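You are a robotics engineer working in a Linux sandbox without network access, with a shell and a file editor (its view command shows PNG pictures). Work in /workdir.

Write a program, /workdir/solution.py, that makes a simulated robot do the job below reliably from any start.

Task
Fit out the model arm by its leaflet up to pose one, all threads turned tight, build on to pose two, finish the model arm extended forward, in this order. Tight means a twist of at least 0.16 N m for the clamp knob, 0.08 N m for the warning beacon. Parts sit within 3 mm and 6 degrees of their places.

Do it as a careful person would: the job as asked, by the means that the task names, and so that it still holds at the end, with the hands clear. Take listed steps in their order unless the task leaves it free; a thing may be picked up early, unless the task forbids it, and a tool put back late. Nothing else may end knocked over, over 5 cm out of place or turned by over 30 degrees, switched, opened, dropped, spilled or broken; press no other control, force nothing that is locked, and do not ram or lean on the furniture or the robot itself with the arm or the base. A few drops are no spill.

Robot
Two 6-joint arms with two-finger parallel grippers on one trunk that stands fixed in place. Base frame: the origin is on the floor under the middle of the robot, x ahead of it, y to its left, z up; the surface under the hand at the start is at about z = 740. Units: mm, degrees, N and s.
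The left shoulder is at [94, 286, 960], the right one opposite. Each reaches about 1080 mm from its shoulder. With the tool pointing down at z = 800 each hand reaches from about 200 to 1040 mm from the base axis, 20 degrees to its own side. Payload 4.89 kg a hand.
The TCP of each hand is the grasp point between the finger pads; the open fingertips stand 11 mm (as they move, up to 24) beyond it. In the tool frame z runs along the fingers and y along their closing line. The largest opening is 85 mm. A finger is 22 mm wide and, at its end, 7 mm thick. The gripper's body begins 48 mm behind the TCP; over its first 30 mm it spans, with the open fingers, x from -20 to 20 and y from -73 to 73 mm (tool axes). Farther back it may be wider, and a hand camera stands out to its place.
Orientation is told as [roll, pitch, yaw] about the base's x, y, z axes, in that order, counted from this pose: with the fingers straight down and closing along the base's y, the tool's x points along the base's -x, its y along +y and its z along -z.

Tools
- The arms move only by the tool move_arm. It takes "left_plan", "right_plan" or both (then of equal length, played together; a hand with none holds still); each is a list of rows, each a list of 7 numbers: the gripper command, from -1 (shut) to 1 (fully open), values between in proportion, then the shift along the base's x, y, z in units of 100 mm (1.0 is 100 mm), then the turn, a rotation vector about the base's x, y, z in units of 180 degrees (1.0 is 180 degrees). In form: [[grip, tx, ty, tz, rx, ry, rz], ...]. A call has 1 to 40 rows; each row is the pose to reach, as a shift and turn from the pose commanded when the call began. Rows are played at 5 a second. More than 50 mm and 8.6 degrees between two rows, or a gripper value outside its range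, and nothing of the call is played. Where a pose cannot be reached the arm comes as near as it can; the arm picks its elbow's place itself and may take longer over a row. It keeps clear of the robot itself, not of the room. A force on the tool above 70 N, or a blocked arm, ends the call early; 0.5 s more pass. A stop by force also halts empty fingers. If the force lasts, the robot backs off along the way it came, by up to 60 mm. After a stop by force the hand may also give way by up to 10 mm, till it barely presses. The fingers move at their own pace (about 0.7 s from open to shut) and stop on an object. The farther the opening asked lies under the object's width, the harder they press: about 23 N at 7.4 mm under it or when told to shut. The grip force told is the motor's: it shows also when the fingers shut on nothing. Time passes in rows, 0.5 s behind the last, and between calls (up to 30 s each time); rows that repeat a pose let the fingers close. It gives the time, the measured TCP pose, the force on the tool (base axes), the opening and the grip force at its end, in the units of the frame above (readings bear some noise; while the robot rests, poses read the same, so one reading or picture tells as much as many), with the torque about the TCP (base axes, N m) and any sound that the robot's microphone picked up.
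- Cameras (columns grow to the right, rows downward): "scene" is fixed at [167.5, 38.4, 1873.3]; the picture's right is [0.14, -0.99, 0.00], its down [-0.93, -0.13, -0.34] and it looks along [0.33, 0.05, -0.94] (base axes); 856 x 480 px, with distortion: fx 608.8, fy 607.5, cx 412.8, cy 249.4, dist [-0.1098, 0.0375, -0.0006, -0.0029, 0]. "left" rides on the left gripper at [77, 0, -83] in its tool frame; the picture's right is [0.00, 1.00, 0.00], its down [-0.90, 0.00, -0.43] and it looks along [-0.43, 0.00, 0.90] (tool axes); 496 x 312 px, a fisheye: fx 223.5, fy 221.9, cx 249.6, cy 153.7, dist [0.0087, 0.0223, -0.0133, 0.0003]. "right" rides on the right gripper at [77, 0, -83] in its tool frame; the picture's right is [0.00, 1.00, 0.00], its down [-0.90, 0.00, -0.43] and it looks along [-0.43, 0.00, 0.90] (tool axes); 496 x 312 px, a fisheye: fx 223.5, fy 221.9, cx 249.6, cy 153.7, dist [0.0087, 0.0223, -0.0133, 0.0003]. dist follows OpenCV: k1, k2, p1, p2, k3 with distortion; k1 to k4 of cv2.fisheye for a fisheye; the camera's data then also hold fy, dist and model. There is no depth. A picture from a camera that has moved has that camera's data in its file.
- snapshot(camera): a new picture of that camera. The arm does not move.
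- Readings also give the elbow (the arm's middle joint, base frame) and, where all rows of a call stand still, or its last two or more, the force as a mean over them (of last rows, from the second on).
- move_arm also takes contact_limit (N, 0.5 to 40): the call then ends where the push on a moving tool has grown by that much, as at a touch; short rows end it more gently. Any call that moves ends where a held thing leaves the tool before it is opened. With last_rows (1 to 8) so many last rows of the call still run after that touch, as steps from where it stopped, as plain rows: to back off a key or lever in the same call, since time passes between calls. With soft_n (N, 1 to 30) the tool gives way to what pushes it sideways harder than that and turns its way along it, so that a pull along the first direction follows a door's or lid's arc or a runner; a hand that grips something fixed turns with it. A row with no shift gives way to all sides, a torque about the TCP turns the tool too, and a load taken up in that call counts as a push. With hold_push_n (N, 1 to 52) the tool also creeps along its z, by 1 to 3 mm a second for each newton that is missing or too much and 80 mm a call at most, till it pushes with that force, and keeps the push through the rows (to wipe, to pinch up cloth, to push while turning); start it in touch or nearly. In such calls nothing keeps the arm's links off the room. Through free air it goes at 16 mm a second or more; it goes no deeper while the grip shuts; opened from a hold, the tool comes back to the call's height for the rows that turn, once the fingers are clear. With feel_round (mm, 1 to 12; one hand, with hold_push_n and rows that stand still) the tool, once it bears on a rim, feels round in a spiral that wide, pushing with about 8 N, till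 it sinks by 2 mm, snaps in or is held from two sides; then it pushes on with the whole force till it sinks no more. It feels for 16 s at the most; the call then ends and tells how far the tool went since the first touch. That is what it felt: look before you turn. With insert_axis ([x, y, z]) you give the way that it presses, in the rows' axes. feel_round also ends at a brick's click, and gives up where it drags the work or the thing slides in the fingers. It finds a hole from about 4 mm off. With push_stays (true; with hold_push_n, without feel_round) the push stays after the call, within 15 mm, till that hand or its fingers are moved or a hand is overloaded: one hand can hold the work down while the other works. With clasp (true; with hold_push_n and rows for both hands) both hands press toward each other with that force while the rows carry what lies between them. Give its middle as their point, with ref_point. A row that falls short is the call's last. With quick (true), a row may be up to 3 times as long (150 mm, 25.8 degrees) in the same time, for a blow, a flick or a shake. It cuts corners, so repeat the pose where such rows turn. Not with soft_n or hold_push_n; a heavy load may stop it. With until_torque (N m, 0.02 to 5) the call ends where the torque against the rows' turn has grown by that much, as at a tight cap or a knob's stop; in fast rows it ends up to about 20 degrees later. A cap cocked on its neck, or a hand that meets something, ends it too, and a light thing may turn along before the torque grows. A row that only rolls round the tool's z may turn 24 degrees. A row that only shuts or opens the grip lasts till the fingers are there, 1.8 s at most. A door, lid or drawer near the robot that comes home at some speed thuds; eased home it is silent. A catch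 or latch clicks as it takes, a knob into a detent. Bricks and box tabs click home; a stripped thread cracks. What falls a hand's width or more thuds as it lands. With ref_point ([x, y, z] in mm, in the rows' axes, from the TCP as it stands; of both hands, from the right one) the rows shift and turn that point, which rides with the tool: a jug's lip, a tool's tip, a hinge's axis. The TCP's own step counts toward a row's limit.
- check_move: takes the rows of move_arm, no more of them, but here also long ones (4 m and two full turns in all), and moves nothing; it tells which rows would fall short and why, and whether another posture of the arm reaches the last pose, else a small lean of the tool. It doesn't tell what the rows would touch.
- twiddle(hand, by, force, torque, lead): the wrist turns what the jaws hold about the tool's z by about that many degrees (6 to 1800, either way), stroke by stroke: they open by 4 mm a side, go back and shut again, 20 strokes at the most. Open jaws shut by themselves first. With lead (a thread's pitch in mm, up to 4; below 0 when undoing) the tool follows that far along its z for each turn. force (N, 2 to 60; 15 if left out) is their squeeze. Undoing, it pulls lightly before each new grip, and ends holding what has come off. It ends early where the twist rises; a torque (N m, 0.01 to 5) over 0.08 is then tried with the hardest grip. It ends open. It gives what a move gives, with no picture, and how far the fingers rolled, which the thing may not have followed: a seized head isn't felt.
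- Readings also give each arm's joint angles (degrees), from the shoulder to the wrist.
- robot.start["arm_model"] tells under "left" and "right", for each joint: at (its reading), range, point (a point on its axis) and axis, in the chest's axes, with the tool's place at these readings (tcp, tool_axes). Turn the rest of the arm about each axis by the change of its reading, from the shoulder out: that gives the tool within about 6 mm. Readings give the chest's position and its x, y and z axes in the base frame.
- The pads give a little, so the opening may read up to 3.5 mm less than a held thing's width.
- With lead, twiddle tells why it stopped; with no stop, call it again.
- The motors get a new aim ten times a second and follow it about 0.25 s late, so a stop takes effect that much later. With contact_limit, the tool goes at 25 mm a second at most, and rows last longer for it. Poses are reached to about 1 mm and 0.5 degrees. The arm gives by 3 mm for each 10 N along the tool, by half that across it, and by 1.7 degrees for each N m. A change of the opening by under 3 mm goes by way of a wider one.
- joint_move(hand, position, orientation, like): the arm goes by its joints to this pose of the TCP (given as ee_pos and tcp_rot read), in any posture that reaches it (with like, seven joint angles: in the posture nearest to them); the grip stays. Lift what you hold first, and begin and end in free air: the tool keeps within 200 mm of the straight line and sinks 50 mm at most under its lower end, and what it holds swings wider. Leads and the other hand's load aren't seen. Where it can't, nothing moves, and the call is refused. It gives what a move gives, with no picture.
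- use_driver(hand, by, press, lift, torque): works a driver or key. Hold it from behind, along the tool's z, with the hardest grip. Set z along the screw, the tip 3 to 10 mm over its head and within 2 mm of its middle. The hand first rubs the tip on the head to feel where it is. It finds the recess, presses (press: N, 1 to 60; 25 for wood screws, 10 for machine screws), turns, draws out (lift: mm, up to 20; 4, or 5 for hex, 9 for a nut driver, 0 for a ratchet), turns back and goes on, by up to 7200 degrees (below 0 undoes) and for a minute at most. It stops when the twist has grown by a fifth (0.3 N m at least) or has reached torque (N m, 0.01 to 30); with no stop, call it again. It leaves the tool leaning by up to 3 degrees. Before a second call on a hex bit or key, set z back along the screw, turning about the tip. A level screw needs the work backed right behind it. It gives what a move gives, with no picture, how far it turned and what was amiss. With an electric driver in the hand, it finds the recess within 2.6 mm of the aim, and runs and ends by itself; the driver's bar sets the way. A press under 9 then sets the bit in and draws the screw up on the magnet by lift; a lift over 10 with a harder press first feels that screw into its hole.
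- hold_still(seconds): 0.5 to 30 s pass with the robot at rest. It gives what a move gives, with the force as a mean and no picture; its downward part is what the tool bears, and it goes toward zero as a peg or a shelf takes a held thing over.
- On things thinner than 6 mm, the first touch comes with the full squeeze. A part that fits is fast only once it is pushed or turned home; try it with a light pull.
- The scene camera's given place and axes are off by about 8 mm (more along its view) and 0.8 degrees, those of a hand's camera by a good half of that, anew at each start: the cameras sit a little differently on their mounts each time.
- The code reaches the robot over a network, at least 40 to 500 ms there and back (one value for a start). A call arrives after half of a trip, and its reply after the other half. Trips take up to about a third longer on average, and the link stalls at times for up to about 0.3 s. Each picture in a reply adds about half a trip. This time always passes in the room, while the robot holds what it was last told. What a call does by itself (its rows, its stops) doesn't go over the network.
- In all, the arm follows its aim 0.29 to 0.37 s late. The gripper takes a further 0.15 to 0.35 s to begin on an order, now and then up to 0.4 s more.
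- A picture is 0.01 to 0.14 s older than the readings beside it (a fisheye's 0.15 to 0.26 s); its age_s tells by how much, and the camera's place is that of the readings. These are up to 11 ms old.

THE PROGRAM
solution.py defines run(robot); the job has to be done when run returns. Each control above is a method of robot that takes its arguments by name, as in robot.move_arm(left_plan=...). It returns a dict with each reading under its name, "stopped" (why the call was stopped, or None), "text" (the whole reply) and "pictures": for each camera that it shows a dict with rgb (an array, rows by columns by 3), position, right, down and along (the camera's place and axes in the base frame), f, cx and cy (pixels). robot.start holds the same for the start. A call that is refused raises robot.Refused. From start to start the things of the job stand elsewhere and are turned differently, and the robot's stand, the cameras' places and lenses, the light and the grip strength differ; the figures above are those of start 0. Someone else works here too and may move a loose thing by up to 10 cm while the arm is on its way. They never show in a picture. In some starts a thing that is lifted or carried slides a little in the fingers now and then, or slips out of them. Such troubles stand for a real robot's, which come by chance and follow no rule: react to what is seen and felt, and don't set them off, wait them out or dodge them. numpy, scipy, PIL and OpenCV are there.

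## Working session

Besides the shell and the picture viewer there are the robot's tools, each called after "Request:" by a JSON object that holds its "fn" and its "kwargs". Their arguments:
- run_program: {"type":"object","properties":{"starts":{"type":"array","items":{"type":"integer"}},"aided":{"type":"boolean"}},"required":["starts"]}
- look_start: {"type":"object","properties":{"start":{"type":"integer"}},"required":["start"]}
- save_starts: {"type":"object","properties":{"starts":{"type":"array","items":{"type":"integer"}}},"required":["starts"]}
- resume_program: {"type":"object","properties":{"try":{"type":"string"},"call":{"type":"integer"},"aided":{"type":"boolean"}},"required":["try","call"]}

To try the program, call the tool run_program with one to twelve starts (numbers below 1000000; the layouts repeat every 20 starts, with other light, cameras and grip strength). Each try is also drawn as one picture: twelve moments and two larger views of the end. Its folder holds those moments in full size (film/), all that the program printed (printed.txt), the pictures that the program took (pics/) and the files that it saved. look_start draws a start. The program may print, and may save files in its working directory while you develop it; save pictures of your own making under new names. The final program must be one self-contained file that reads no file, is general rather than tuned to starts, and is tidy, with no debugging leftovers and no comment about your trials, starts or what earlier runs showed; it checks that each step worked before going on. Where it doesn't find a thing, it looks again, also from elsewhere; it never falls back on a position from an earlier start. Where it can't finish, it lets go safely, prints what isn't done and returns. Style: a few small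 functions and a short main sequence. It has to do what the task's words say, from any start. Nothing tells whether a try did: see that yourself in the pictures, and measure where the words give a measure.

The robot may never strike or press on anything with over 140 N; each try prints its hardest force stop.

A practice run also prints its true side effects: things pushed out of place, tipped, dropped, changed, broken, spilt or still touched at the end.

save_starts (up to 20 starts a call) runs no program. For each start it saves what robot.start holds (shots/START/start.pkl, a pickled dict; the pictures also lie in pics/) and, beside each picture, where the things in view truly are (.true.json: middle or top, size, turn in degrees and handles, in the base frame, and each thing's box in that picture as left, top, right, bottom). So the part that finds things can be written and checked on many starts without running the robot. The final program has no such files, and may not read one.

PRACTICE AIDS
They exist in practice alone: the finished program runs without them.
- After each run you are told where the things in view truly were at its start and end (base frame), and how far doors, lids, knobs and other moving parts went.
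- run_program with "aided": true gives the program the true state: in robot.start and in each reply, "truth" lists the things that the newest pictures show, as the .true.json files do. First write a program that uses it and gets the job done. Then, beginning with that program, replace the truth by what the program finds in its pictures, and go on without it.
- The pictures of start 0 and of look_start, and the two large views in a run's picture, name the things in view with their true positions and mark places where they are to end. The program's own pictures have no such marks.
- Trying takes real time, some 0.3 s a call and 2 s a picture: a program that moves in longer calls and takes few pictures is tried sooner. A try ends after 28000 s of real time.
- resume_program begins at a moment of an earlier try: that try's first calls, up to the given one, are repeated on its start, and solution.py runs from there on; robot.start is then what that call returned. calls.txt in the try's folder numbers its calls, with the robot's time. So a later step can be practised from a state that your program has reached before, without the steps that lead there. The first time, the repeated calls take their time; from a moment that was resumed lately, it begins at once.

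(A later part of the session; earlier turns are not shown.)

```bash
cd /workdir && cat src/d_tfit.py src/e_hand.py
```

```text
# ---------------------------------------------------------------- measuring by edges

def outlines(view, bodies, others, pixels=2.5, keep=None):
    """For each body, points on its edges that the view shows and their directions, in the body's frame."""
    samples = []
    for pose, solids in bodies:
        eye = carry(np.linalg.inv(pose), [view.eye])[0]
        edges = [solid.outline(eye, pixels * np.linalg.norm(solid.middle - eye) / view.camera.focal[0])
                 for solid in solids if solid.colour]
        points, directions = (np.concatenate(lists) for lists in zip(*edges))
        placed = carry(pose, points)
        shown = view.pick_out(view.camera.lit, placed) & ~hidden([*bodies, *others, *view.gripper], view.eye, placed)
        shown &= keep(placed) if keep else True
        samples.append((points[shown], directions[shown]))
    return samples


def edge_normals(view, pose, points, directions):
    """The pixels of edge points, and the unit vectors across the edges in the picture."""
    pixels = view.project(carry(pose, points))
    along = unit(view.project(carry(pose, points + 0.1 * directions)) - pixels)
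    return pixels, along[..., ::-1] * (-1, 1)


def edge_strength(view, pixels, normals, steps):
    """How much the colour changes across the edges, at that many pixels beside them."""
    def colour(across, along):
        at = pixels[:, None] + across[:, None] * normals[:, None] + along * normals[:, None, ::-1] * (-1, 1)
        return cv2.remap(view.rgb, at.astype(np.float32), None, cv2.INTER_CUBIC)
    return np.linalg.norm(sum(colour(steps + 0.75, k) - colour(steps - 0.75, k) for k in (-0.7, 0, 0.7)) / 3, axis=2)


def find_edges(view, pixels, normals, reach):
    """The nearest strong edge across each pixel, and how far it may be trusted."""
    steps = np.arange(-reach - 0.25, reach + 0.3, 0.25)
    strength = edge_strength(view, pixels, normals, steps)
    before, here, after = strength[:, :-2], strength[:, 1:-1], strength[:, 2:]
    nearness = np.exp(-(steps[1:-1] / reach) ** 2)
    merit = np.where((here >= before) & (here > after), np.minimum(here, 80) * nearness, 0)
    best = np.arange(len(pixels)), merit.argmax(1)
    between = (before - after)[best] / np.minimum((before - 2 * here + after)[best], -1e-6)
    trust = np.clip((here[best] - 7) / 25, 0, 1) * (merit[best] > 0)
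    return pixels + (steps[1:-1][best[1]] + 0.125 * between.clip(-1, 1))[:, None] * normals, trust


def fit(views, place, spread, others=(), reaches=(4, 3, 2, 1.5, 1.5), stand=lambda x, view: view.pose, start=None,
        keep=None):
    """The numbers x, each expected within its spread of 0, that lay the edges of place(x) on those in the views.

    Also gives the share of the edges that were found there.
    """
    x = np.zeros(len(spread)) if start is None else np.array(start, float)
    prior = 2.0 / np.square(spread)
    for reach in reaches:
        bodies, seen = place(x), []
        for view in views:
            view = view.moved(stand(x, view))
            for index, (points, directions) in enumerate(outlines(view, bodies, others, keep=keep)):
                if len(points):
                    pixels, normals = edge_normals(view, bodies[index][0], points, directions)
                    seen.append((view, index, points, normals, *find_edges(view, pixels, normals, reach)))
        if not seen:
            return x, 0.0

        def misses(x):
            placed = place(x)
            return np.concatenate([((view.project(carry(placed[index][0], points), stand(x, view)) - found)
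                                    * normals).sum(1) for view, index, points, normals, found, _ in seen])

        trust, miss = np.concatenate([entry[-1] for entry in seen]), misses(x)
        slopes = np.transpose([(misses(x + step) - miss) / 0.01 for step in 0.01 * np.eye(len(x))])
        change = np.zeros(len(x))
        for _ in range(10):
            weighted = slopes.T * trust / (1 + ((miss + slopes @ change) / (0.25 * reach)) ** 2)
            change = -np.linalg.solve(weighted @ slopes + np.diag(prior), weighted @ miss + prior * x)
        x = x + change
    return x, np.mean((trust > 0) & (abs(miss + slopes @ change) < 1))


def edge_scores(views, bodies, motions, others=(), beside=(0,)):
    """For each small motion of the bodies, how strong their edges show there or some pixels beside, from 0 to 1."""
    total, count = np.zeros(len(motions)), 10
    for view in views:
        for (pose, _), (points, directions) in zip(bodies, outlines(view, bodies, others, pixels=4)):
            for chunk in np.array_split(np.arange(len(motions)), len(motions) // 40 + 1) if len(points) else ():
                pixels, normals = edge_normals(view, motions[chunk] @ pose, points, directions)
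                strength = edge_strength(view, pixels.reshape(-1, 2), normals.reshape(-1, 2), np.array(beside))
                total[chunk] += np.tanh(strength.max(1) / 30).reshape(len(chunk), -1).sum(1)
            count += len(points)
    return total / count


def best_edges(views, solids, poses, shifts, others=()):
    """Of the poses, each with each shift, the one where the solids' edges show best: its score and it."""
    scores = np.array([edge_scores(views, [(pose, solids)], shifted(np.eye(4), shifts), others) for pose in poses])
    which, shift = np.unravel_index(scores.argmax(), scores.shape)
    return scores.max(), shifted(poses[which], shifts[shift])


def calibrate(world, views, reaches, joint_spread):
    """Fit the base, its joints, the cameras' mounts and the offset between the arms to the views."""
    cameras = list(dict.fromkeys(view.camera for view in views))

    def base(x):
        return frame(x[:3]) @ world.base @ spin(x[3])

    def angles(x):
        return {name: angle + change for (name, angle), change in zip(world.angles.items(), x[4:8])}

    def mounting(x, camera):
        index = cameras.index(camera)
        return x[11 + 6 * index:17 + 6 * index], x[8:11] * index

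    spread = [15, 15, 3, 5] + [joint_spread] * 4 + [0.7] * 3 + [3, 3, 7, 0.4, 0.4, 0.4] * 2
    x, share = fit(views, lambda x: world.model(base(x), **angles(x)), spread, reaches=reaches,
                   stand=lambda x, view: view.camera.pose(view.told, *mounting(x, view.camera)),
                   start=np.r_[np.zeros(8), cameras[1].shift, cameras[0].mount, cameras[1].mount])
    world.base, world.angles = base(x), angles(x)
    for camera in cameras:
        camera.mount, camera.shift = mounting(x, camera)
    return share


def nudged(part, pose, shift=(0, 0, 0), turn=(0, 0, 0)):
    """The part's pose, shifted and turned about its centre along the outer axes."""
    centre = carry(pose, [part.centre])[0]
    return frame(centre + shift, turn) @ frame(-centre) @ pose


def shows(views, part, pose, others):
    """How well the colours agree with the part being there."""
    return match(views, [(pose, part.solids)], np.zeros((1, 3)), others)[0]


def square_turn(view, pose, height):
    """How far a small square at that height on the axis of the pose is turned, by the directions of its edges."""
    steps = np.arange(-10, 10.1, 0.25)
    points = grid(steps, steps, [height])
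    pixels = view.project(carry(pose, points)).reshape(len(steps), -1, 2).astype(np.float32)
    along_x, along_y = np.gradient(cv2.GaussianBlur(cv2.remap(view.rgb, pixels, None, cv2.INTER_CUBIC)[..., 1], (0, 0), 1.2))
    slopes = (along_x + 1j * along_y).ravel()[np.hypot(*points.T[:2]) < 9.5]
    return np.angle((abs(slopes) ** 2 * np.exp(4j * np.angle(slopes))).sum(), deg=True) / 4


def search_loose(world, part, views, rests=()):
    """Correct the pose of a loose part that is known to some 10 mm, and that may lie in any of these ways."""
    others, spot, found = world.bodies(part), frame((*part.place[:2], world.floor(part.place))), []
    for poses in [spot @ part.headings(rest, part.centre) for rest in rests] or [[part.pose]]:
        pose = best_match(views, lambda pose: [(pose, part.solids)], poses, 12, others)[1]
        yaws = range(-45, 45, 5) if not part.round or abs(pose[2, 2]) < 0.99 else [0]
        poses = [nudged(part, pose, turn=(0, 0, yaw)) for yaw in yaws]
        score, pose = best_edges(views, part.solids, poses, grid(range(-5, 6), range(-5, 6), [0]), others)
        found.append((score * shows(views, part, pose, others), pose))
    part.pose = max(found, key=lambda pair: pair[0])[1]


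def measure_loose(world, part, views):
    """Measure a loose part that is known to 2 mm; tells whether the last of the views shows it."""
    others, pose, floor = world.bodies(part), part.pose, world.floor(part.place)

    def placed(x):
        return part.resting(nudged(part, pose, (*x[:2], 0), (0, 0, x[3])) @ frame(turn=(0, x[4], 0)), floor + x[2])

    lying = abs(pose[2, 2]) < 0.99
    spread = (2, 2, 0.5, 25 if lying or not part.round else 1e-3, 5 if part.dropped and lying else 1e-3)
    x, share = fit(views, lambda x: [(placed(x), part.solids)], spread, others, reaches=(5, 4, 3, 2, 1.5, 1.5))
    part.pose = placed(x)
    if part.round and part.folds and part.pose[2, 2] > 0.9:
        view = max(views, key=lambda view: (view.eye - part.pose[:3, 3])[2] / np.linalg.norm(view.eye - part.pose[:3, 3]) ** 2)
        part.pose = part.pose @ spin(square_turn(view, part.pose, part.corners[:, 2].max()))
    return share > 0.4 and shows(views[-1:], part, part.pose, others) > 0.64


def measure_held(part, grip, view):
    """Where a held part is in the tool frame now: it may have slid or turned between the pads."""
    def held(x):
        return [(view.tool @ nudged(part, grip, x[:3], (0, x[3], 0)), part.solids)]

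    def merits(x, slides=np.zeros((1, 3))):
        return edge_scores([view], held(x), shifted(np.eye(4), slides @ view.tool[:3, :3].T), beside=(-0.6, 0.6))

    steps, turns = np.arange(-8, 8.1, 0.8), np.arange(-21, 22, 3)
    slides = grid(steps, [0], steps)
    table = np.array([merits((0, 0, 0, turn), slides) - 0.003 * abs(turn) for turn in turns])
    turn, slide = np.unravel_index((table - 0.004 * np.linalg.norm(slides, axis=1)).argmax(), table.shape)
    stayed = fit([view], held, (0.7, 0.3, 0.7, 0.7), reaches=(3, 2, 1.5, 1.5))[0]
    slid = fit([view], held, (4, 0.3, 4, 6), reaches=(2, 1.5, 1.5), start=[*slides[slide], turns[turn]])[0]
    return np.linalg.inv(view.tool) @ held(slid if merits(slid) > merits(stayed) + 0.13 else stayed)[0][0]


def measure_joints(world, views):
    """Measure the model's joint angles, each of which may be up to 20 degrees from where it is thought to be."""
    changes = np.arange(-20, 20.1, 0.5)
    for joint in JOINTS:
        poses = np.array([world.links(**{joint: world.angles[joint] + change})[joint] for change in changes])
        scores = edge_scores(views, world.model(beyond=joint), poses @ np.linalg.inv(world.links()[joint]), world.model())
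        world.angles[joint] += changes[np.argmax(scores - 0.006 * abs(changes))]

    def angles(x):
        return {name: angle + change for (name, angle), change in zip(world.angles.items(), x)}

    x, share = fit(views, lambda x: world.model(frame(x[4:]) @ world.base, **angles(x)), [3] * 4 + [1] * 3)
    world.angles = angles(x)
    return share


def measure_seat(world, part, views):
    """The part's seat as these views show it, by the edges near it alone."""
    def state(x):
        return dict(base=frame(x[4:]) @ world.base, **{name: angle + change for (name, angle), change in zip(world.angles.items(), x)})

    middle = world.seat(part)[:3, 3]
    x = fit(views, lambda x: world.model(**state(x)), (1, 1, 1, 3, 1.5, 1.5, 1.5), reaches=(4, 3, 2, 1.5, 1.5, 1.2),
            keep=lambda points: np.linalg.norm(points - middle, axis=1) < (80 if part.link == "base" else 50))[0]
    return world.links(**state(x))[part.link] @ part.seat


def measure_seated(world, part, views):
    """How far the part stands off its seat; None if it isn't there."""
    seat = world.seat(part)
    others = [body for body in world.model() if body[1] is not part.solids]
    pose = best_edges(views, part.solids, [seat], np.outer(np.arange(-3, part.depth + 4), seat[:3, 2]), others)[1]
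    x, share = fit(views, lambda x: [(pose @ frame(x), part.solids)], (0.7, 0.7, 3), others)
    pose = pose @ frame(x)
    return (pose - seat)[:3, 3] @ seat[:3, 2] if share > 0.4 and shows(views, part, pose, others) > 0.5 else None
# ---------------------------------------------------------------- a hand

HIGH = 380.0  # above the table, clear of the upright model


class Hand:
    """One arm with its gripper and camera."""

    def __init__(self, robot, side, world):
        self.robot, self.side, self.world = robot, side, world
        self.arm = Kinematics(side, robot.start)
        self.camera = Camera(robot.start["pictures"][side])
        self.reading, self.sounds = robot.start, []
        self.opening = WIDEST
        self.held = self.grip = None  # a part, and its pose in the tool frame
        self.bias = self.read("ee_pos") - View(robot.start["pictures"][side], self.camera, WIDEST).tool[:3, 3]
        self.goal, self.aim = self.pose, self.told  # where the hand was sent last, and what it was told for that
        self.allowance = np.zeros(6)  # for the arm's error

    def read(self, name):
        return np.array(self.reading[f"{self.side}_{name}"], float)

    @property
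    def told(self):
        return tool_pose(self.read("ee_pos"), *self.read("tcp_rot"))

    @property
    def pose(self):
        return shifted(self.told, self.camera.shift - self.bias)

    @property
    def gap(self):
        return float(min(self.read("finger_gap"), WIDEST))

    @property
    def holding(self):
        return self.held is not None and self.opening == 0 and self.gap > self.held.width(self.grip[1, :3]) - 6

    def call(self, tool, **arguments):
        """Use one of the robot's tools; tells why it was stopped, if it was."""
        try:
            self.reading = getattr(self.robot, tool)(**arguments)
        except self.robot.Refused as refusal:
            raise Trouble(f"{tool} was refused: {refusal}") from refusal
        self.sounds += [line for line in self.reading["text"].splitlines() if line.startswith("heard")]
        if self.reading["stopped"] or tool == "twiddle":
            self.goal, self.aim, self.allowance = self.pose, self.told, np.zeros(6)
        return self.reading["stopped"]

    def look(self):
        self.call("hold_still", seconds=0.5)
        view = View(self.robot.snapshot(camera=self.side)["pictures"][self.side], self.camera, self.gap)
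        self.bias += 0.3 * (self.pose - view.tool)[:3, 3]
        return view

    def play(self, poses, openings=None, **options):
        """One row for each pose. The rows allow for the arm's present error, most of which outlasts a short move."""
        if np.linalg.norm(self.read("wrist_force")) < 4:
            self.allowance = steps_between(self.aim, self.told) * 75 / (100 + distance_between(self.pose, poses[-1]))
        steps = steps_between(self.aim, shifted(poses, self.bias - self.camera.shift)) - self.allowance
        grips = 2 * np.broadcast_to(self.opening if openings is None else openings, len(poses)) / WIDEST - 1
        rows = np.c_[grips, steps / np.repeat((100, 180), 3)]
        stopped = self.call("move_arm", **{f"{self.side}_plan": rows.tolist()}, **options)
        if not stopped:
            self.goal, self.aim = poses[-1], stepped(self.aim, steps[-1])
        return stopped

    def follow(self, path, step=40.0, turn=7.5, **options):
        """Move through the poses in rows of even pace; tells why it was stopped, if it was."""
        path = np.array([self.goal, *path])
        lengths = distance_between(path[:-1], path[1:])
        marks = np.r_[0, np.cumsum(np.maximum(lengths / step, angle_between(path[:-1], path[1:]) / turn) + 1e-6)]
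        times = np.linspace(0, marks[-1], int(marks[-1]) + 2)[1:]
        rows = np.tile(np.eye(4), (len(times), 1, 1))
        rows[:, :3, 3] = np.transpose([np.interp(times, marks, path[:, k, 3]) for k in range(3)])
        rows[:, :3, :3] = Slerp(marks, Rotation.from_matrix(path[:, :3, :3]))(times).as_matrix()
        for chunk in np.array_split(rows, (len(rows) + 19) // 20):
            stopped = self.play(np.r_[chunk, chunk[-1:]], **options)
            if stopped:
                return stopped
        return None

    def open(self, opening):
        self.opening = float(np.clip(opening, 0, WIDEST))
        self.play(self.goal[None])

    def room(self, poses, gap, bodies, load=()):
        """For each pose, the room round each ball of the arm and of its load, and the slack of its joints."""
        joints, links = self.arm.solve(poses)
        balls = np.r_[gripper_balls(gap), np.reshape(load, (-1, 4))]
        placed = np.dstack([carry(poses, balls[:, :3]), np.tile(balls[:, 3], (len(poses), 1))])
        return self.world.room(np.concatenate([placed, links], 1), bodies), self.arm.slack(joints)

    def ways(self, start, end):
        """Lists of poses to pass through: straight, or away from the model, over it and in front of it."""
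        ends, base = np.array([start, end]), self.world.base[:3, 3]
        ways = [[start, end]]
        for away, height, front in itertools.product((0, 50), (0, 110, 180, 260, HIGH), (1000, -150, -260)):
            cleared = shifted(ends, away * unit((ends[:, :3, 3] - base) * (1, 1, 0)))
            raised = shifted(cleared, np.outer(np.maximum(base[2] + height - ends[:, 2, 3], 0), (0, 0, 1)))
            drawn = shifted(raised, np.outer(np.minimum(base[0] + front - cleared[:, 0, 3], 0), (1, 0, 0)))
            ways += [[start, *drawn, end], [start, cleared[0], raised[0], *drawn, raised[1], cleared[1], end]]
        lengths = [sum(distance_between(*pair) for pair in itertools.pairwise(way)).round() for way in ways]
        return [ways[index] for index in np.unique(lengths, return_index=True)[1]]

    def route(self, end):
        """The shortest roomy path to the pose, or else the roomiest; None if there is none."""
        start, bodies = self.pose, self.world.bodies(self.held)
        solids = self.held.solids if self.held else ()
        load = [(*carry(self.grip, [solid.middle])[0], 0.8 * solid.radius) for solid in solids]
        ends = np.array([start, end])
        margins = self.room(ends, self.gap, bodies, load)[0].min(1) - 1
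        most, roomiest = min(margins.min(), 5), None
        for way in self.ways(start, end):
            path = np.concatenate([self.arm.sweep(*pair) for pair in itertools.pairwise(way)])
            room, slack = self.room(path, self.gap, bodies, load)
            wanted = np.minimum((margins + 0.05 * distance_between(path[:, None], ends)).min(1), 14)
            if slack.min() > -2 and (room.min(1) > wanted).all():
                return path
            if slack.min() > -2 and room.min() > most:
                most, roomiest = room.min() + 0.5, path
        return roomiest

    def reach_any(self, poses):
        """Go to the first of the poses that there is a way to; gives that way, or None."""
        path = next((path for path in map(self.route, poses) if path is not None), None)
        if path is not None:
            self.go(path)
        return path

    def travel(self, *poses):
        """Go to one of the poses; where there is no way from here, try from roomier places nearby."""
        for _ in range(4):
            if self.reach_any(poses) is not None:
                return
            nearby = shifted(self.pose, 60 * grid((-1, 0, 1), (0, -1, 1), (1, 0)))
            room = self.room(nearby, self.gap, self.world.bodies(self.held))[0].min(1)
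            self.reach_any(nearby[np.argsort(-room, kind="stable")])
        raise Trouble(f"the {self.side} hand has no clear way")

    def go(self, path, **options):
        """Follow a path that should be free."""
        stopped = self.follow(path, **options)
        if stopped or distance_between(self.pose, path[-1]) > 14:
            raise Trouble(f"the {self.side} hand was held up: {stopped or 'out of reach'}")

    def park(self):
        self.travel(tool_pose((430, 500 * self.arm.sign, self.world.table + HIGH)))

    def look_at(self, target, pitch, yaw=0, distance=210, part=None):
        """A view of the target, from as near to that direction as is clear and as lets the loose part there show."""
        choices = grid(range(-60, 21, 10), range(-90, 91, 15), (0, 40, 90, 150))
        costs = abs(choices - (pitch, yaw, 0)) @ (1, 0.5, 0.3)
        choices, costs = choices[costs.argsort()[:250]], np.sort(costs)[:250]
        poses = np.array([tool_pose(target, 0, *choice[:2]) for choice in choices])
        sights = unit(CAMERA_MOUNT[:3, 2] - 0.15 * CAMERA_MOUNT[:3, 1]) * (distance + choices[:, 2:])
        poses = poses @ shifted(np.eye(4), -sights - CAMERA_MOUNT[:3, 3])
        room, slack = self.room(poses, self.gap, self.world.bodies(self.held))
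        clear = np.flatnonzero((room.min(1) > 20) & (slack > 5))
        if part:
            others, marks = self.world.bodies(part), carry(part.pose, part.corners[::5])
            costs[clear] += [200 * hidden(others, eye, marks).mean() for eye in (poses[clear] @ CAMERA_MOUNT)[:, :3, 3]]
        self.travel(*poses[sorted(clear, key=costs.item)[:6]])
        return self.look()
```

```bash
cd /workdir && cat src/f_plan.py
```

```text
# ---------------------------------------------------------------- choosing grips

SPARE = 14.0  # how much wider than a thing the fingers open to take it
LOOSE = 8.0  # and to leave it
APPROACH = 70.0  # from how far they come in a straight line
STROKE = 115  # of the wrist on a thread
PITCH = 1.25  # of the threads
LEAD_IN = 4.5  # how far a threaded part slides on before its thread takes
UP = np.array([0.0, 0.0, 1.0])


def grasps(part):
    """Tool poses that grip the part where it lies, across its axis, with the fingertips just off the table."""
    middle = carry(part.pose, [(0, 0, part.middle)])[0]
    height = max(middle[2] - 9, part.foot(part.pose) + 2.5)
    poses = []
    for turn in range(0, 360, 15 if part.round else 90):
        closing = spin(turn)[:3, 1]
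        x, y, z = part.pose[:3, :3] @ closing
        for lean in range(-55, 56, 5) if abs(z) < 0.13 else ():
            aside = np.clip(lean / 4, -9, 9)
            tip = (*middle[:2], height + (11 - abs(aside)) * abs(np.sin(np.radians(lean))))
            pose = tool_pose(tip, 0, lean, np.degrees(np.arctan2(-x, y)))
            poses.append(pose @ frame((aside, 0, -fingertip(part.width(closing)))))
    return np.array(poses).reshape(-1, 4, 4)


def strain(hand, paths, gap, bodies):
    """For each row of tool poses, a cost that grows near things and near joint limits; infinite if it is blocked."""
    slack = hand.arm.slack(hand.arm.solve(paths.reshape(-1, 4, 4))[0]).reshape(paths.shape[:2]).min(1)
    costs = np.where(slack > 0, np.maximum(20 - slack, 0) / 5, np.inf)
    reached = np.flatnonzero(slack > 0)
    if len(reached):
        room = hand.room(paths[reached].reshape(-1, 4, 4), gap, bodies)[0].reshape(len(reached), paths.shape[1], -1)
        costs[reached] += np.square(np.maximum(14 - room.min(1), 0)).sum(1) / 150
        costs[reached[room.min((1, 2)) < 0.5]] = np.inf
    return costs


def awkwardness(poses):
    """A cost that favours a tool that points down, with its camera towards the robot."""
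    return 10 * (1 + poses[..., 2, 2]) + 1 - poses[..., 1, 1]


def approaches(tools):
    return np.stack([backed(tools, distance) for distance in (0, 20, 45, APPROACH)], 1)


def deliveries(tools, way_out, threaded):
    """The poses that each tool pose is reached through along the way out, and turned through on a thread."""
    poses = [shifted(tools, way_out * distance) for distance in (0, 15, 40, APPROACH)]
    if threaded:
        poses += [shifted(tools, way_out * height) @ spin(angle) for angle in range(0, STROKE + 6, 15) for height in (0, 8)]
    return np.stack(poses, 1)


def choose_grip(hands, part, bodies, goals, way_out=UP, threaded=False):
    """The best hand and grip to bring the part to one of the goals, with that goal's index; None if none will do."""
    tools = grasps(part)
    grips = np.linalg.inv(tools) @ part.pose
    ends = goals @ np.linalg.inv(grips)[:, None]
    widths = part.width(grips[:, 1, :3]).round(-1)
    best, choice = np.inf, None
    for hand, width in itertools.product(hands, set(widths)):
        alike = np.flatnonzero(widths == width)
        width = part.width(grips[alike[0], 1, :3])
        taking = np.full(len(tools), np.inf)
        taking[alike] = strain(hand, approaches(tools[alike]), width + SPARE, bodies) + awkwardness(tools[alike])
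        usable = np.isfinite(taking)[:, None] & (ends[..., 2, 2] < (-0.999 if threaded else -0.3))
        if not usable.any():
            continue
        _, first, same = np.unique(ends[usable].round(1) + 0.0, return_index=True, return_inverse=True, axis=0)
        paths = deliveries(ends[usable][first], way_out, threaded)
        costs = strain(hand, paths, width + (SPARE if threaded else LOOSE), bodies)[same] + awkwardness(ends[usable])
        grasp, goal = np.nonzero(usable)
        costs += taking[grasp] - hand.arm.sign * (part.pose[1, 3] + goals[0, 1, 3]) / 600
        if costs.min() < best:
            best, choice = costs.min(), (hand, grips[grasp[costs.argmin()]], goal[costs.argmin()])
    return choice


def resting_places(world, part):
    """For each way that the part can lie, its poses at a free spot on the table."""
    spot = frame(world.free_spot(part))
    return [np.concatenate([spot @ spin(yaw) @ rest @ part.alike() for yaw in range(0, 360, 45)]) for rest in part.rests]


def choose_move(hands, part, aside=False, ignored=()):
    """A hand, a grip and the part's turn on its seat; None if no grip will do.

    There is no turn if the part is to go aside, or must first be laid down better.
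    """
    world = hands[0].world
    seat, bodies = world.seat(part), world.bodies(part, *ignored)
    peg_unseen = part.round and part.folds and part.pose[2, 2] < 0.9  # a square peg's turn shows from above only
    if part.perched or not (aside or peg_unseen):
        turns = np.eye(4)[None] if part.perched else part.alike()
        choice = choose_grip(hands, part, bodies, seat @ turns, seat[:3, 2], bool(part.torque))
        if choice:
            return *choice[:2], turns[choice[2]]
    for goals in () if part.perched else resting_places(world, part):
        choice = choose_grip(hands, part, bodies, goals)
        if choice:
            return *choice[:2], None
    return None


def need_move(hands, part, aside=False):
    move = choose_move(hands, part, aside)
    if move is None:
        raise Trouble(f"no grip takes the {part.name}")
    return move


def in_the_way(hands, part):
    """The loose parts round this one or round its seat, nearest first, if they make the work on it harder."""
    def ease(ignored):
        move = choose_move(hands, part, ignored=ignored)
        return 0 if move is None else 1 if move[2] is None else 2

    world = hands[0].world
    ends = np.array([part.place, world.seat(part)[:3, 3]])
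    apart = {other: np.linalg.norm(other.place - ends, axis=1).min() for other in world.lying(part)}
    near = sorted((other for other in apart if apart[other] < 110), key=apart.get)
    return near if near and (now := ease(())) < 2 and ease(near) > now else []


def choose_rest(hand):
    """The best pose to lay the held part down in."""
    bodies = hand.world.bodies(hand.held)
    for height, goals in itertools.product((0, 5, 15), resting_places(hand.world, hand.held)):
        tools = shifted(goals @ np.linalg.inv(hand.grip), UP * height)
        costs = strain(hand, deliveries(tools, UP, False), hand.gap + LOOSE, bodies) + awkwardness(tools)
        if np.isfinite(costs.min()):
            return goals[costs.argmin()]
    raise Trouble(f"there is no place for the {hand.held.name}")


# To turn a joint: the link that is held, its middle along the hinge, distances along it, its thickness and its width.
HOLDS = {"waist": ("shoulder", -5, (45, 55), 20, 46.5), "shoulder": ("shoulder", -5, (55, 65), 20, 45.5),
         "elbow": ("elbow", 15, (45, 55), 17.4, 37), "wrist": ("wrist", 15, (29, 32), None, 36)}


def choose_hold(hands, joint, angle):
    """The best hand and grip to turn a joint to the angle, with the link's width there.

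    The fingers close on the link's narrow sides, so that they can twist it without levering on the joints below.
    For the waist they must lie nearly flat on them, or they would slip round the link's corners.
    """
    world = hands[0].world
    link, middle, distances, thickness, breadth = HOLDS[joint]
    stages = [{joint: stage} for stage in np.linspace(world.angles[joint], angle, 5)]
    best, choice = np.inf, None
    for hand, skew in itertools.product(hands, (0, -10, 10) if joint == "waist" else (0, -25, 25, -35, 35, -45, 45)):
        width = np.dot(abs(spin(skew)[1, :2]), (thickness, breadth)) if thickness else breadth
        holds = np.array([spin(skew) @ tool_pose((0, 0, distance), 0, lean - 90) @ spin(flip)
                          for distance in distances for lean in (0, 10, 20, 35) for flip in (0, 180)])
        holds = shifted(backed(holds, fingertip(width) - 15), (middle, 0, 0))
        costs = np.full(len(holds), abs(skew) / 12 if thickness else 0.0)
        for stage in stages:
            tools = world.links(**stage)[link] @ holds
            paths = approaches(tools) if stage in (stages[0], stages[-1]) else tools[:, None]
            costs += (strain(hand, paths, width + SPARE, world.bodies(**stage)) + 0.3 * awkwardness(tools)) / len(stages)
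        if costs.min() < best:
            best, choice = costs.min(), (hand, holds[costs.argmin()], width)
    if choice is None:
        raise Trouble(f"no grip turns the {joint}")
    return choice
```

```bash
cd /workdir && cat src/g_job.py
```

```text
# ---------------------------------------------------------------- the bench

class Bench:
    """The two hands and what they know. One hand works while the other waits aside."""

    def __init__(self, robot):
        self.world = World(table=740.0)
        self.hands = [Hand(robot, side, self.world) for side in ("left", "right")]
        self.hand = self.hands[0]

    def use(self, hand):
        if hand is not self.hand:
            self.hand.park()
            self.hand = hand
        return hand

    def overview(self, lines=(700, 500)):
        """Views of the whole table from high up."""
        views = []
        for hand in sorted(self.hands, key=lambda hand: hand is not self.hand):
            self.use(hand).open(WIDEST)
            for x, y in ((lines[1], 350), (lines[0], 350), (lines[0], 110), (lines[1], 110)):
                hand.travel(tool_pose((x, y * hand.arm.sign + 25, self.world.table + HIGH)))
                views.append(hand.look())
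        return views

    def survey(self):
        """Find the model and what stands round it, and learn how the cameras sit on the hands."""
        world = self.world
        for hand in self.hands:
            hand.go([shifted(hand.pose, (0, 0, world.table + HIGH - hand.pose[2, 3]))])
        self.hands[1].park()
        views = self.overview()
        base = spot_base(world, views)
        if base is None:
            views += self.overview(lines=(800, 400))
            base = spot_base(world, views)
        if base is None:
            raise Trouble("the model arm is nowhere to be seen")
        world.base = base
        calibrate(world, views, (6, 4, 3, 2), joint_spread=0.01)
        map_clutter(world, views)
        spot_parts(world, views)
        for hand in reversed(self.hands):
            side = hand.arm.sign
            for height, aside, pitch, yaw in ((190, 0, -60, 0), (50, 0, -40, 0), (10, 90, -30, -60), (10, 90, 10, -30)):
                target = carry(world.base, [(0, 25 + aside * side, height)])[0]
                views.append(self.use(hand).look_at(target, pitch, yaw * side, distance=190))
        if calibrate(world, views, (4, 3, 2, 1.5, 1.5), joint_spread=1) < 0.5:
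            raise Trouble("the model arm does not look as it should")

    def find_again(self, part):
        """Look over the table anew for all loose parts, from other places too if this one doesn't show."""
        views = []
        for lines in ((700, 500), (790, 400)):
            views += self.overview(lines)
            spot_parts(self.world, views)
            if part.pose is not None:
                return
            part.dropped = True
        raise Trouble(f"the {part.name} is nowhere to be seen")

    def inspect(self, target):
        """Views of a place on the model from above and from the front; they also give its joint angles."""
        views = [self.hand.look_at(target, -10), self.hand.look_at(target, -50)]
        measure_joints(self.world, views)
        return views

    def check_seat(self, part, fast):
        """See whether the part is home on its seat, stands off it or is gone, and note which."""
        seat, part.fitted = self.world.seat(part), True
        proud = measure_seated(self.world, part, self.inspect(seat[:3, 3]))
        part.fitted = fast and proud is not None and proud < 2
        part.perched = proud is not None and not part.fitted
        part.pose = self.world.seat(part) @ frame((0, 0, proud)) if part.perched else None
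        part.dropped |= proud is None


# ---------------------------------------------------------------- taking a part and letting it go

def size_up(bench, part, aside):
    """Measure the part from above with the hand that is to take it, and from the side if need be; gives the views."""
    world, place = bench.world, part.place
    move = choose_move(bench.hands, part, aside)
    hand = bench.use(move[0] if move else bench.hands[int(place[1] < 0)])
    views = [hand.look_at(place, 10, distance=165, part=part)]
    if not part.dropped:
        search_loose(world, part, views)
        if measure_loose(world, part, views):
            return views
    views.insert(0, hand.look_at(place, -25, -60 * hand.arm.sign, distance=165, part=part))
    search_loose(world, part, views, part.rests)
    if measure_loose(world, part, views):
        return views
    part.pose = None
    part.not_at.append(place)
    raise Trouble(f"the {part.name} is not where it was")


def still_there(hand, part, views):
    """Measure the part once more between the open fingers, unless other things hide it there."""
    view = hand.look()
    covered = hidden(hand.world.bodies(part), view.eye, carry(part.pose, part.corners)).mean()
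    return covered > 0.2 or measure_loose(hand.world, part, [*views, view])


def take(hand, part, grip, views=()):
    """Come down on the part and grip it. Given views of it, first see that it is still there."""
    width = part.width(grip[1, :3])
    hand.open(width + SPARE)
    hand.travel(backed(part.pose @ np.linalg.inv(grip), APPROACH))
    touched = hand.follow([part.pose @ np.linalg.inv(grip)], contact_limit=6)
    if not touched and (not views or still_there(hand, part, views)):
        tool = part.pose @ np.linalg.inv(grip)
        hand.follow([tool])
        hand.open(0)
        if abs(hand.gap - width) < 3.5:
            hand.held, hand.grip = part, shifted(grip, (np.linalg.inv(hand.pose) @ tool)[:3, 3] * (1, 0, 1))
            return
    hand.open(width + SPARE)
    hand.follow([backed(hand.pose, APPROACH)])
    part.pose, part.perched = None, False
    raise Trouble(f"the {part.name} was not between the fingers")


def pick_up(bench, part, aside=False):
    """Measure the part, grip it and lift it. Gives the grip and the turn that it is to have on its seat, if any."""
    views = size_up(bench, part, aside)
    hand, grip, turn = need_move(bench.hands, part, aside)
    take(bench.use(hand), part, grip, views)
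    hand.go([backed(hand.goal, APPROACH)])
    return grip, turn


def check_held(hand):
    """Make sure that the part is still in the fingers, and follow it if it slid."""
    view = hand.look()
    if not hand.holding:
        raise Trouble(f"the {hand.held.name} slipped out of the fingers")
    hand.grip = measure_held(hand.held, hand.grip, view)


def leave(hand, way_out):
    """Open the fingers and draw them off the part."""
    part, hand.held = hand.held, None
    hand.open(part.width(hand.grip[1, :3]) + LOOSE)
    hand.follow([shifted(hand.pose, way_out * APPROACH)])


def lay_down(hand):
    """Put the held part on a free spot of the table."""
    part, pose = hand.held, choose_rest(hand)
    hand.travel(shifted(pose @ np.linalg.inv(hand.grip), UP * APPROACH))
    check_held(hand)
    tool = pose @ np.linalg.inv(hand.grip)
    if not hand.follow([shifted(tool, UP * 5)], contact_limit=4):
        hand.follow([shifted(tool, -2 * UP)], step=1, contact_limit=3)
    part.pose, part.perched = pose, False
    leave(hand, UP)


def free_hand(bench):
    """Put down what the hand still holds after trouble; of a part that it lost, see whether it is on its seat."""
    hand, part = bench.hand, bench.hand.held
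    if hand.holding:
        lay_down(hand)
        bench.inspect(bench.world.seat(part)[:3, 3])
    elif part:
        hand.held, part.pose = None, None
        bench.check_seat(part, fast=False)


# ---------------------------------------------------------------- putting a part on

def sight_seat(hand, tool):
    """Measure the held part's seat, with the hand turned as it will be there, so that errors cancel."""
    world, part = hand.world, hand.held
    seat, bodies, views = world.seat(part), world.bodies(part), []
    marks = carry(seat, np.c_[circle(14, 8), np.full(8, part.depth + 1)])
    approach = shifted(tool, APPROACH * seat[:3, 2])
    hand.travel(approach)
    for side in (-1, 1):
        offsets = grid((-30, 0, -55, 30), (30 * side, 55 * side, 0), (10, -20, -50))
        poses = approach @ shifted(np.eye(4), offsets)
        covered = [hidden([*bodies, (pose, gripper_solids(hand.gap)), (pose @ hand.grip, part.solids)],
                          (pose @ CAMERA_MOUNT)[:3, 3], marks).sum() for pose in poses]
        room, slack = hand.room(poses, hand.gap, bodies)
        costs = 20 * np.array(covered) + distance_between(poses, tool) - 0.8 * abs(offsets[:, 1]).clip(0, 35)
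        path = hand.reach_any([poses[k] for k in costs.argsort() if room[k].min() > 12 and slack[k] > 0][:4])
        if path is not None:
            views.append(hand.look())
            views[-1].load = [(views[-1].tool @ hand.grip, part.solids)]
            hand.go([*path[::-1], approach])
    return measure_seat(world, part, views)


def standing_off(hand, seat):
    return (hand.pose @ hand.grip - seat)[:3, 3] @ seat[:3, 2]


def engage(hand, seat):
    """Set the held part on its peg or into its socket, feeling round for it with touches too light to move a joint."""
    part = hand.held

    def tool(height, aside=(0, 0)):
        return seat @ frame((*aside, height)) @ np.linalg.inv(hand.grip)

    hand.go([tool(APPROACH), tool(part.depth + 14)])
    check_held(hand)
    hand.follow([tool(part.depth + 7), tool(part.depth + 3)], step=4, contact_limit=4)
    touch = 4.5 if part.link == "wrist" else 6.5
    for aside in [(0, 0), (0, 0), *(circle(2.4, 8) if part.misses % 2 else circle(1.2, 6))]:
        hand.follow([tool(part.depth + 1.5, aside), tool(part.depth - 4.5, aside)], step=0.6, contact_limit=touch)
        if 0.9 < part.depth - standing_off(hand, seat) < 2.6:  # caught in the chamfer
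            hand.follow([shifted(hand.pose, -3.5 * seat[:3, 2])], step=0.6, contact_limit=touch + 4)
        if not hand.holding:
            break
        if part.depth - standing_off(hand, seat) > 2.6:
            return
        hand.follow([shifted(hand.pose, 3 * seat[:3, 2])])
    hand.follow([tool(APPROACH)])
    part.misses += 1
    raise Trouble(f"the {part.name} does not go on")


def press_home(hand, seat):
    """Push the part on, harder each time, till it clicks; failing that, it must stand a light pull."""
    part, way_out = hand.held, seat[:3, 2]
    for force in (8, 13, 22):
        hand.follow([shifted(hand.goal, -way_out * (standing_off(hand, seat) + force / 4))], step=1, contact_limit=force)
        if any("snap" in sound for sound in hand.sounds):
            return True
    hand.follow([hand.pose])
    if hand.follow([shifted(hand.pose, 6 * way_out)], step=0.6, contact_limit=8):
        return True
    hand.follow([shifted(hand.pose, APPROACH * way_out)])
    raise Trouble(f"the {part.name} does not click home")


def tighten(hand, seat, grip):
    """Run the part down its thread in a grip so light that it slips at the end, then twist it; tells if it is tight."""
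    part, width = hand.held, hand.gap
    run = np.clip(standing_off(hand, seat), 0.1, part.depth - LEAD_IN)
    hand.follow([shifted(hand.goal, -UP * (standing_off(hand, seat) - run + 1))], step=0.6, contact_limit=3)
    hand.open(width + LOOSE)
    angles = np.linspace(0, STROKE, 6)
    for height in np.arange(run, 0, -PITCH * STROKE / 360):
        start = shifted(seat @ np.linalg.inv(grip), UP * height)
        if hand.play(np.array([start @ spin(angle) for angle in (0, *angles, *angles[::-1])]),
                     [hand.opening] + [width - 2] * 6 + [hand.opening] * 6):
            hand.open(hand.opening)
            hand.go(hand.arm.sweep(hand.pose, start))
    for _ in range(int(run / PITCH * 360 / STROKE) + 5):
        stopped = hand.call("twiddle", hand=hand.side, by=STROKE, force=25, torque=part.torque, lead=PITCH)
        if stopped:
            return "twist" in stopped
        hand.go(hand.arm.sweep(hand.pose, start))
    return False


def fit_part(bench, part):
    """Bring the part onto its seat and drive it home; one that lies badly is only laid down better."""
    if part.perched:
        hand, grip, _ = need_move(bench.hands, part)
        take(bench.use(hand), part, grip)
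        seat = bench.world.seat(part)
    else:
        grip, turn = pick_up(bench, part)
        hand = bench.hand
        if turn is None:
            return lay_down(hand)
        seat = sight_seat(hand, bench.world.seat(part) @ turn @ np.linalg.inv(hand.grip)) @ turn
        hand.sounds.clear()
        engage(hand, seat)
    fast = tighten(hand, seat, grip) if part.torque else press_home(hand, seat)
    leave(hand, seat[:3, 2])
    bench.check_seat(part, fast)
    if not part.fitted:
        raise Trouble(f"the {part.name} is not home")


def turn_joint(bench, joint, angle):
    """Take the link beyond the joint and swing it to the angle."""
    world, link = bench.world, HOLDS[joint][0]
    hand, hold, width = choose_hold(bench.hands, joint, angle)
    tool = world.links()[link] @ hold
    bench.use(hand).open(width + SPARE)
    hand.travel(backed(tool, APPROACH))
    if not hand.follow([tool], contact_limit=8):
        hand.open(0)
        stages = np.linspace(world.angles[joint], angle + np.copysign(1.5, angle - world.angles[joint]), 30)
        hand.follow([world.links(**{joint: stage})[link] @ hold for stage in stages], step=8, turn=3)
        world.angles[joint] += turn_between(tool, hand.pose) @ world.links()[joint][:3, :3] @ JOINTS[joint][1]
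        hand.open(width + SPARE)
    hand.follow([backed(hand.pose, APPROACH)])
    bench.inspect(world.links()[link][:3, 3])


# ---------------------------------------------------------------- the job

STEPS = ["rear clamp knob", "front clamp knob", "red motor", "stop button", "warning beacon", ("waist", 0),
         "yellow motor", "white encoder", ("shoulder", 60), "green motor", "orange encoder",  # pose one
         ("elbow", 60), "blue motor",  # pose two
         ("wrist", -30), "force sensor", "model hand"]  # extended forward


def undone(world, steps):
    """What these steps ask for and isn't so: joints to turn, then parts to fit."""
    pose = {**START_POSE, **dict(step for step in steps if step not in world.parts)}
    return ([(joint, angle) for joint, angle in pose.items() if abs(world.angles[joint] - angle) > 6]
            + [step for step in steps if step in world.parts and not world.parts[step].fitted])


def work_on(bench, step):
    """Fit a part or turn a joint, unless something has to be moved aside first."""
    world, part = bench.world, bench.world.parts.get(step)
    if part and part.pose is None:
        bench.find_again(part)
    obstacles = in_the_way(bench.hands, part) if part else world.in_the_lane() if step[0] == "shoulder" else []
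    movable = next((other for other in obstacles if choose_move(bench.hands, other, aside=True)), None)
    if movable:
        pick_up(bench, movable, aside=True)
        lay_down(bench.hand)
    elif part:
        fit_part(bench, part)
    else:
        turn_joint(bench, *step)


def work_through(bench, steps, attempts=12):
    """Do and redo the steps till they all hold."""
    for _ in range(attempts):
        try:
            free_hand(bench)
            if undone(bench.world, steps):
                work_on(bench, undone(bench.world, steps)[0])
            if not undone(bench.world, steps):
                return
        except Trouble as trouble:
            print(f"Trying again: {trouble}.")
    raise Trouble("one step does not work out")


def withdraw(bench):
    """Put down what is still held and take the hand away from the model."""
    for action in (lambda: free_hand(bench), bench.hand.park):
        try:
            action()
        except Trouble as trouble:
            print(f"While withdrawing: {trouble}.")


def run(robot):
    bench = Bench(robot)
    try:
        bench.survey()
        for count in range(len(STEPS)):
            work_through(bench, STEPS[:count + 1])
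    except Trouble as trouble:
        print(f"Giving up: {trouble}. Not done: {undone(bench.world, STEPS)}")
    withdraw(bench)
```

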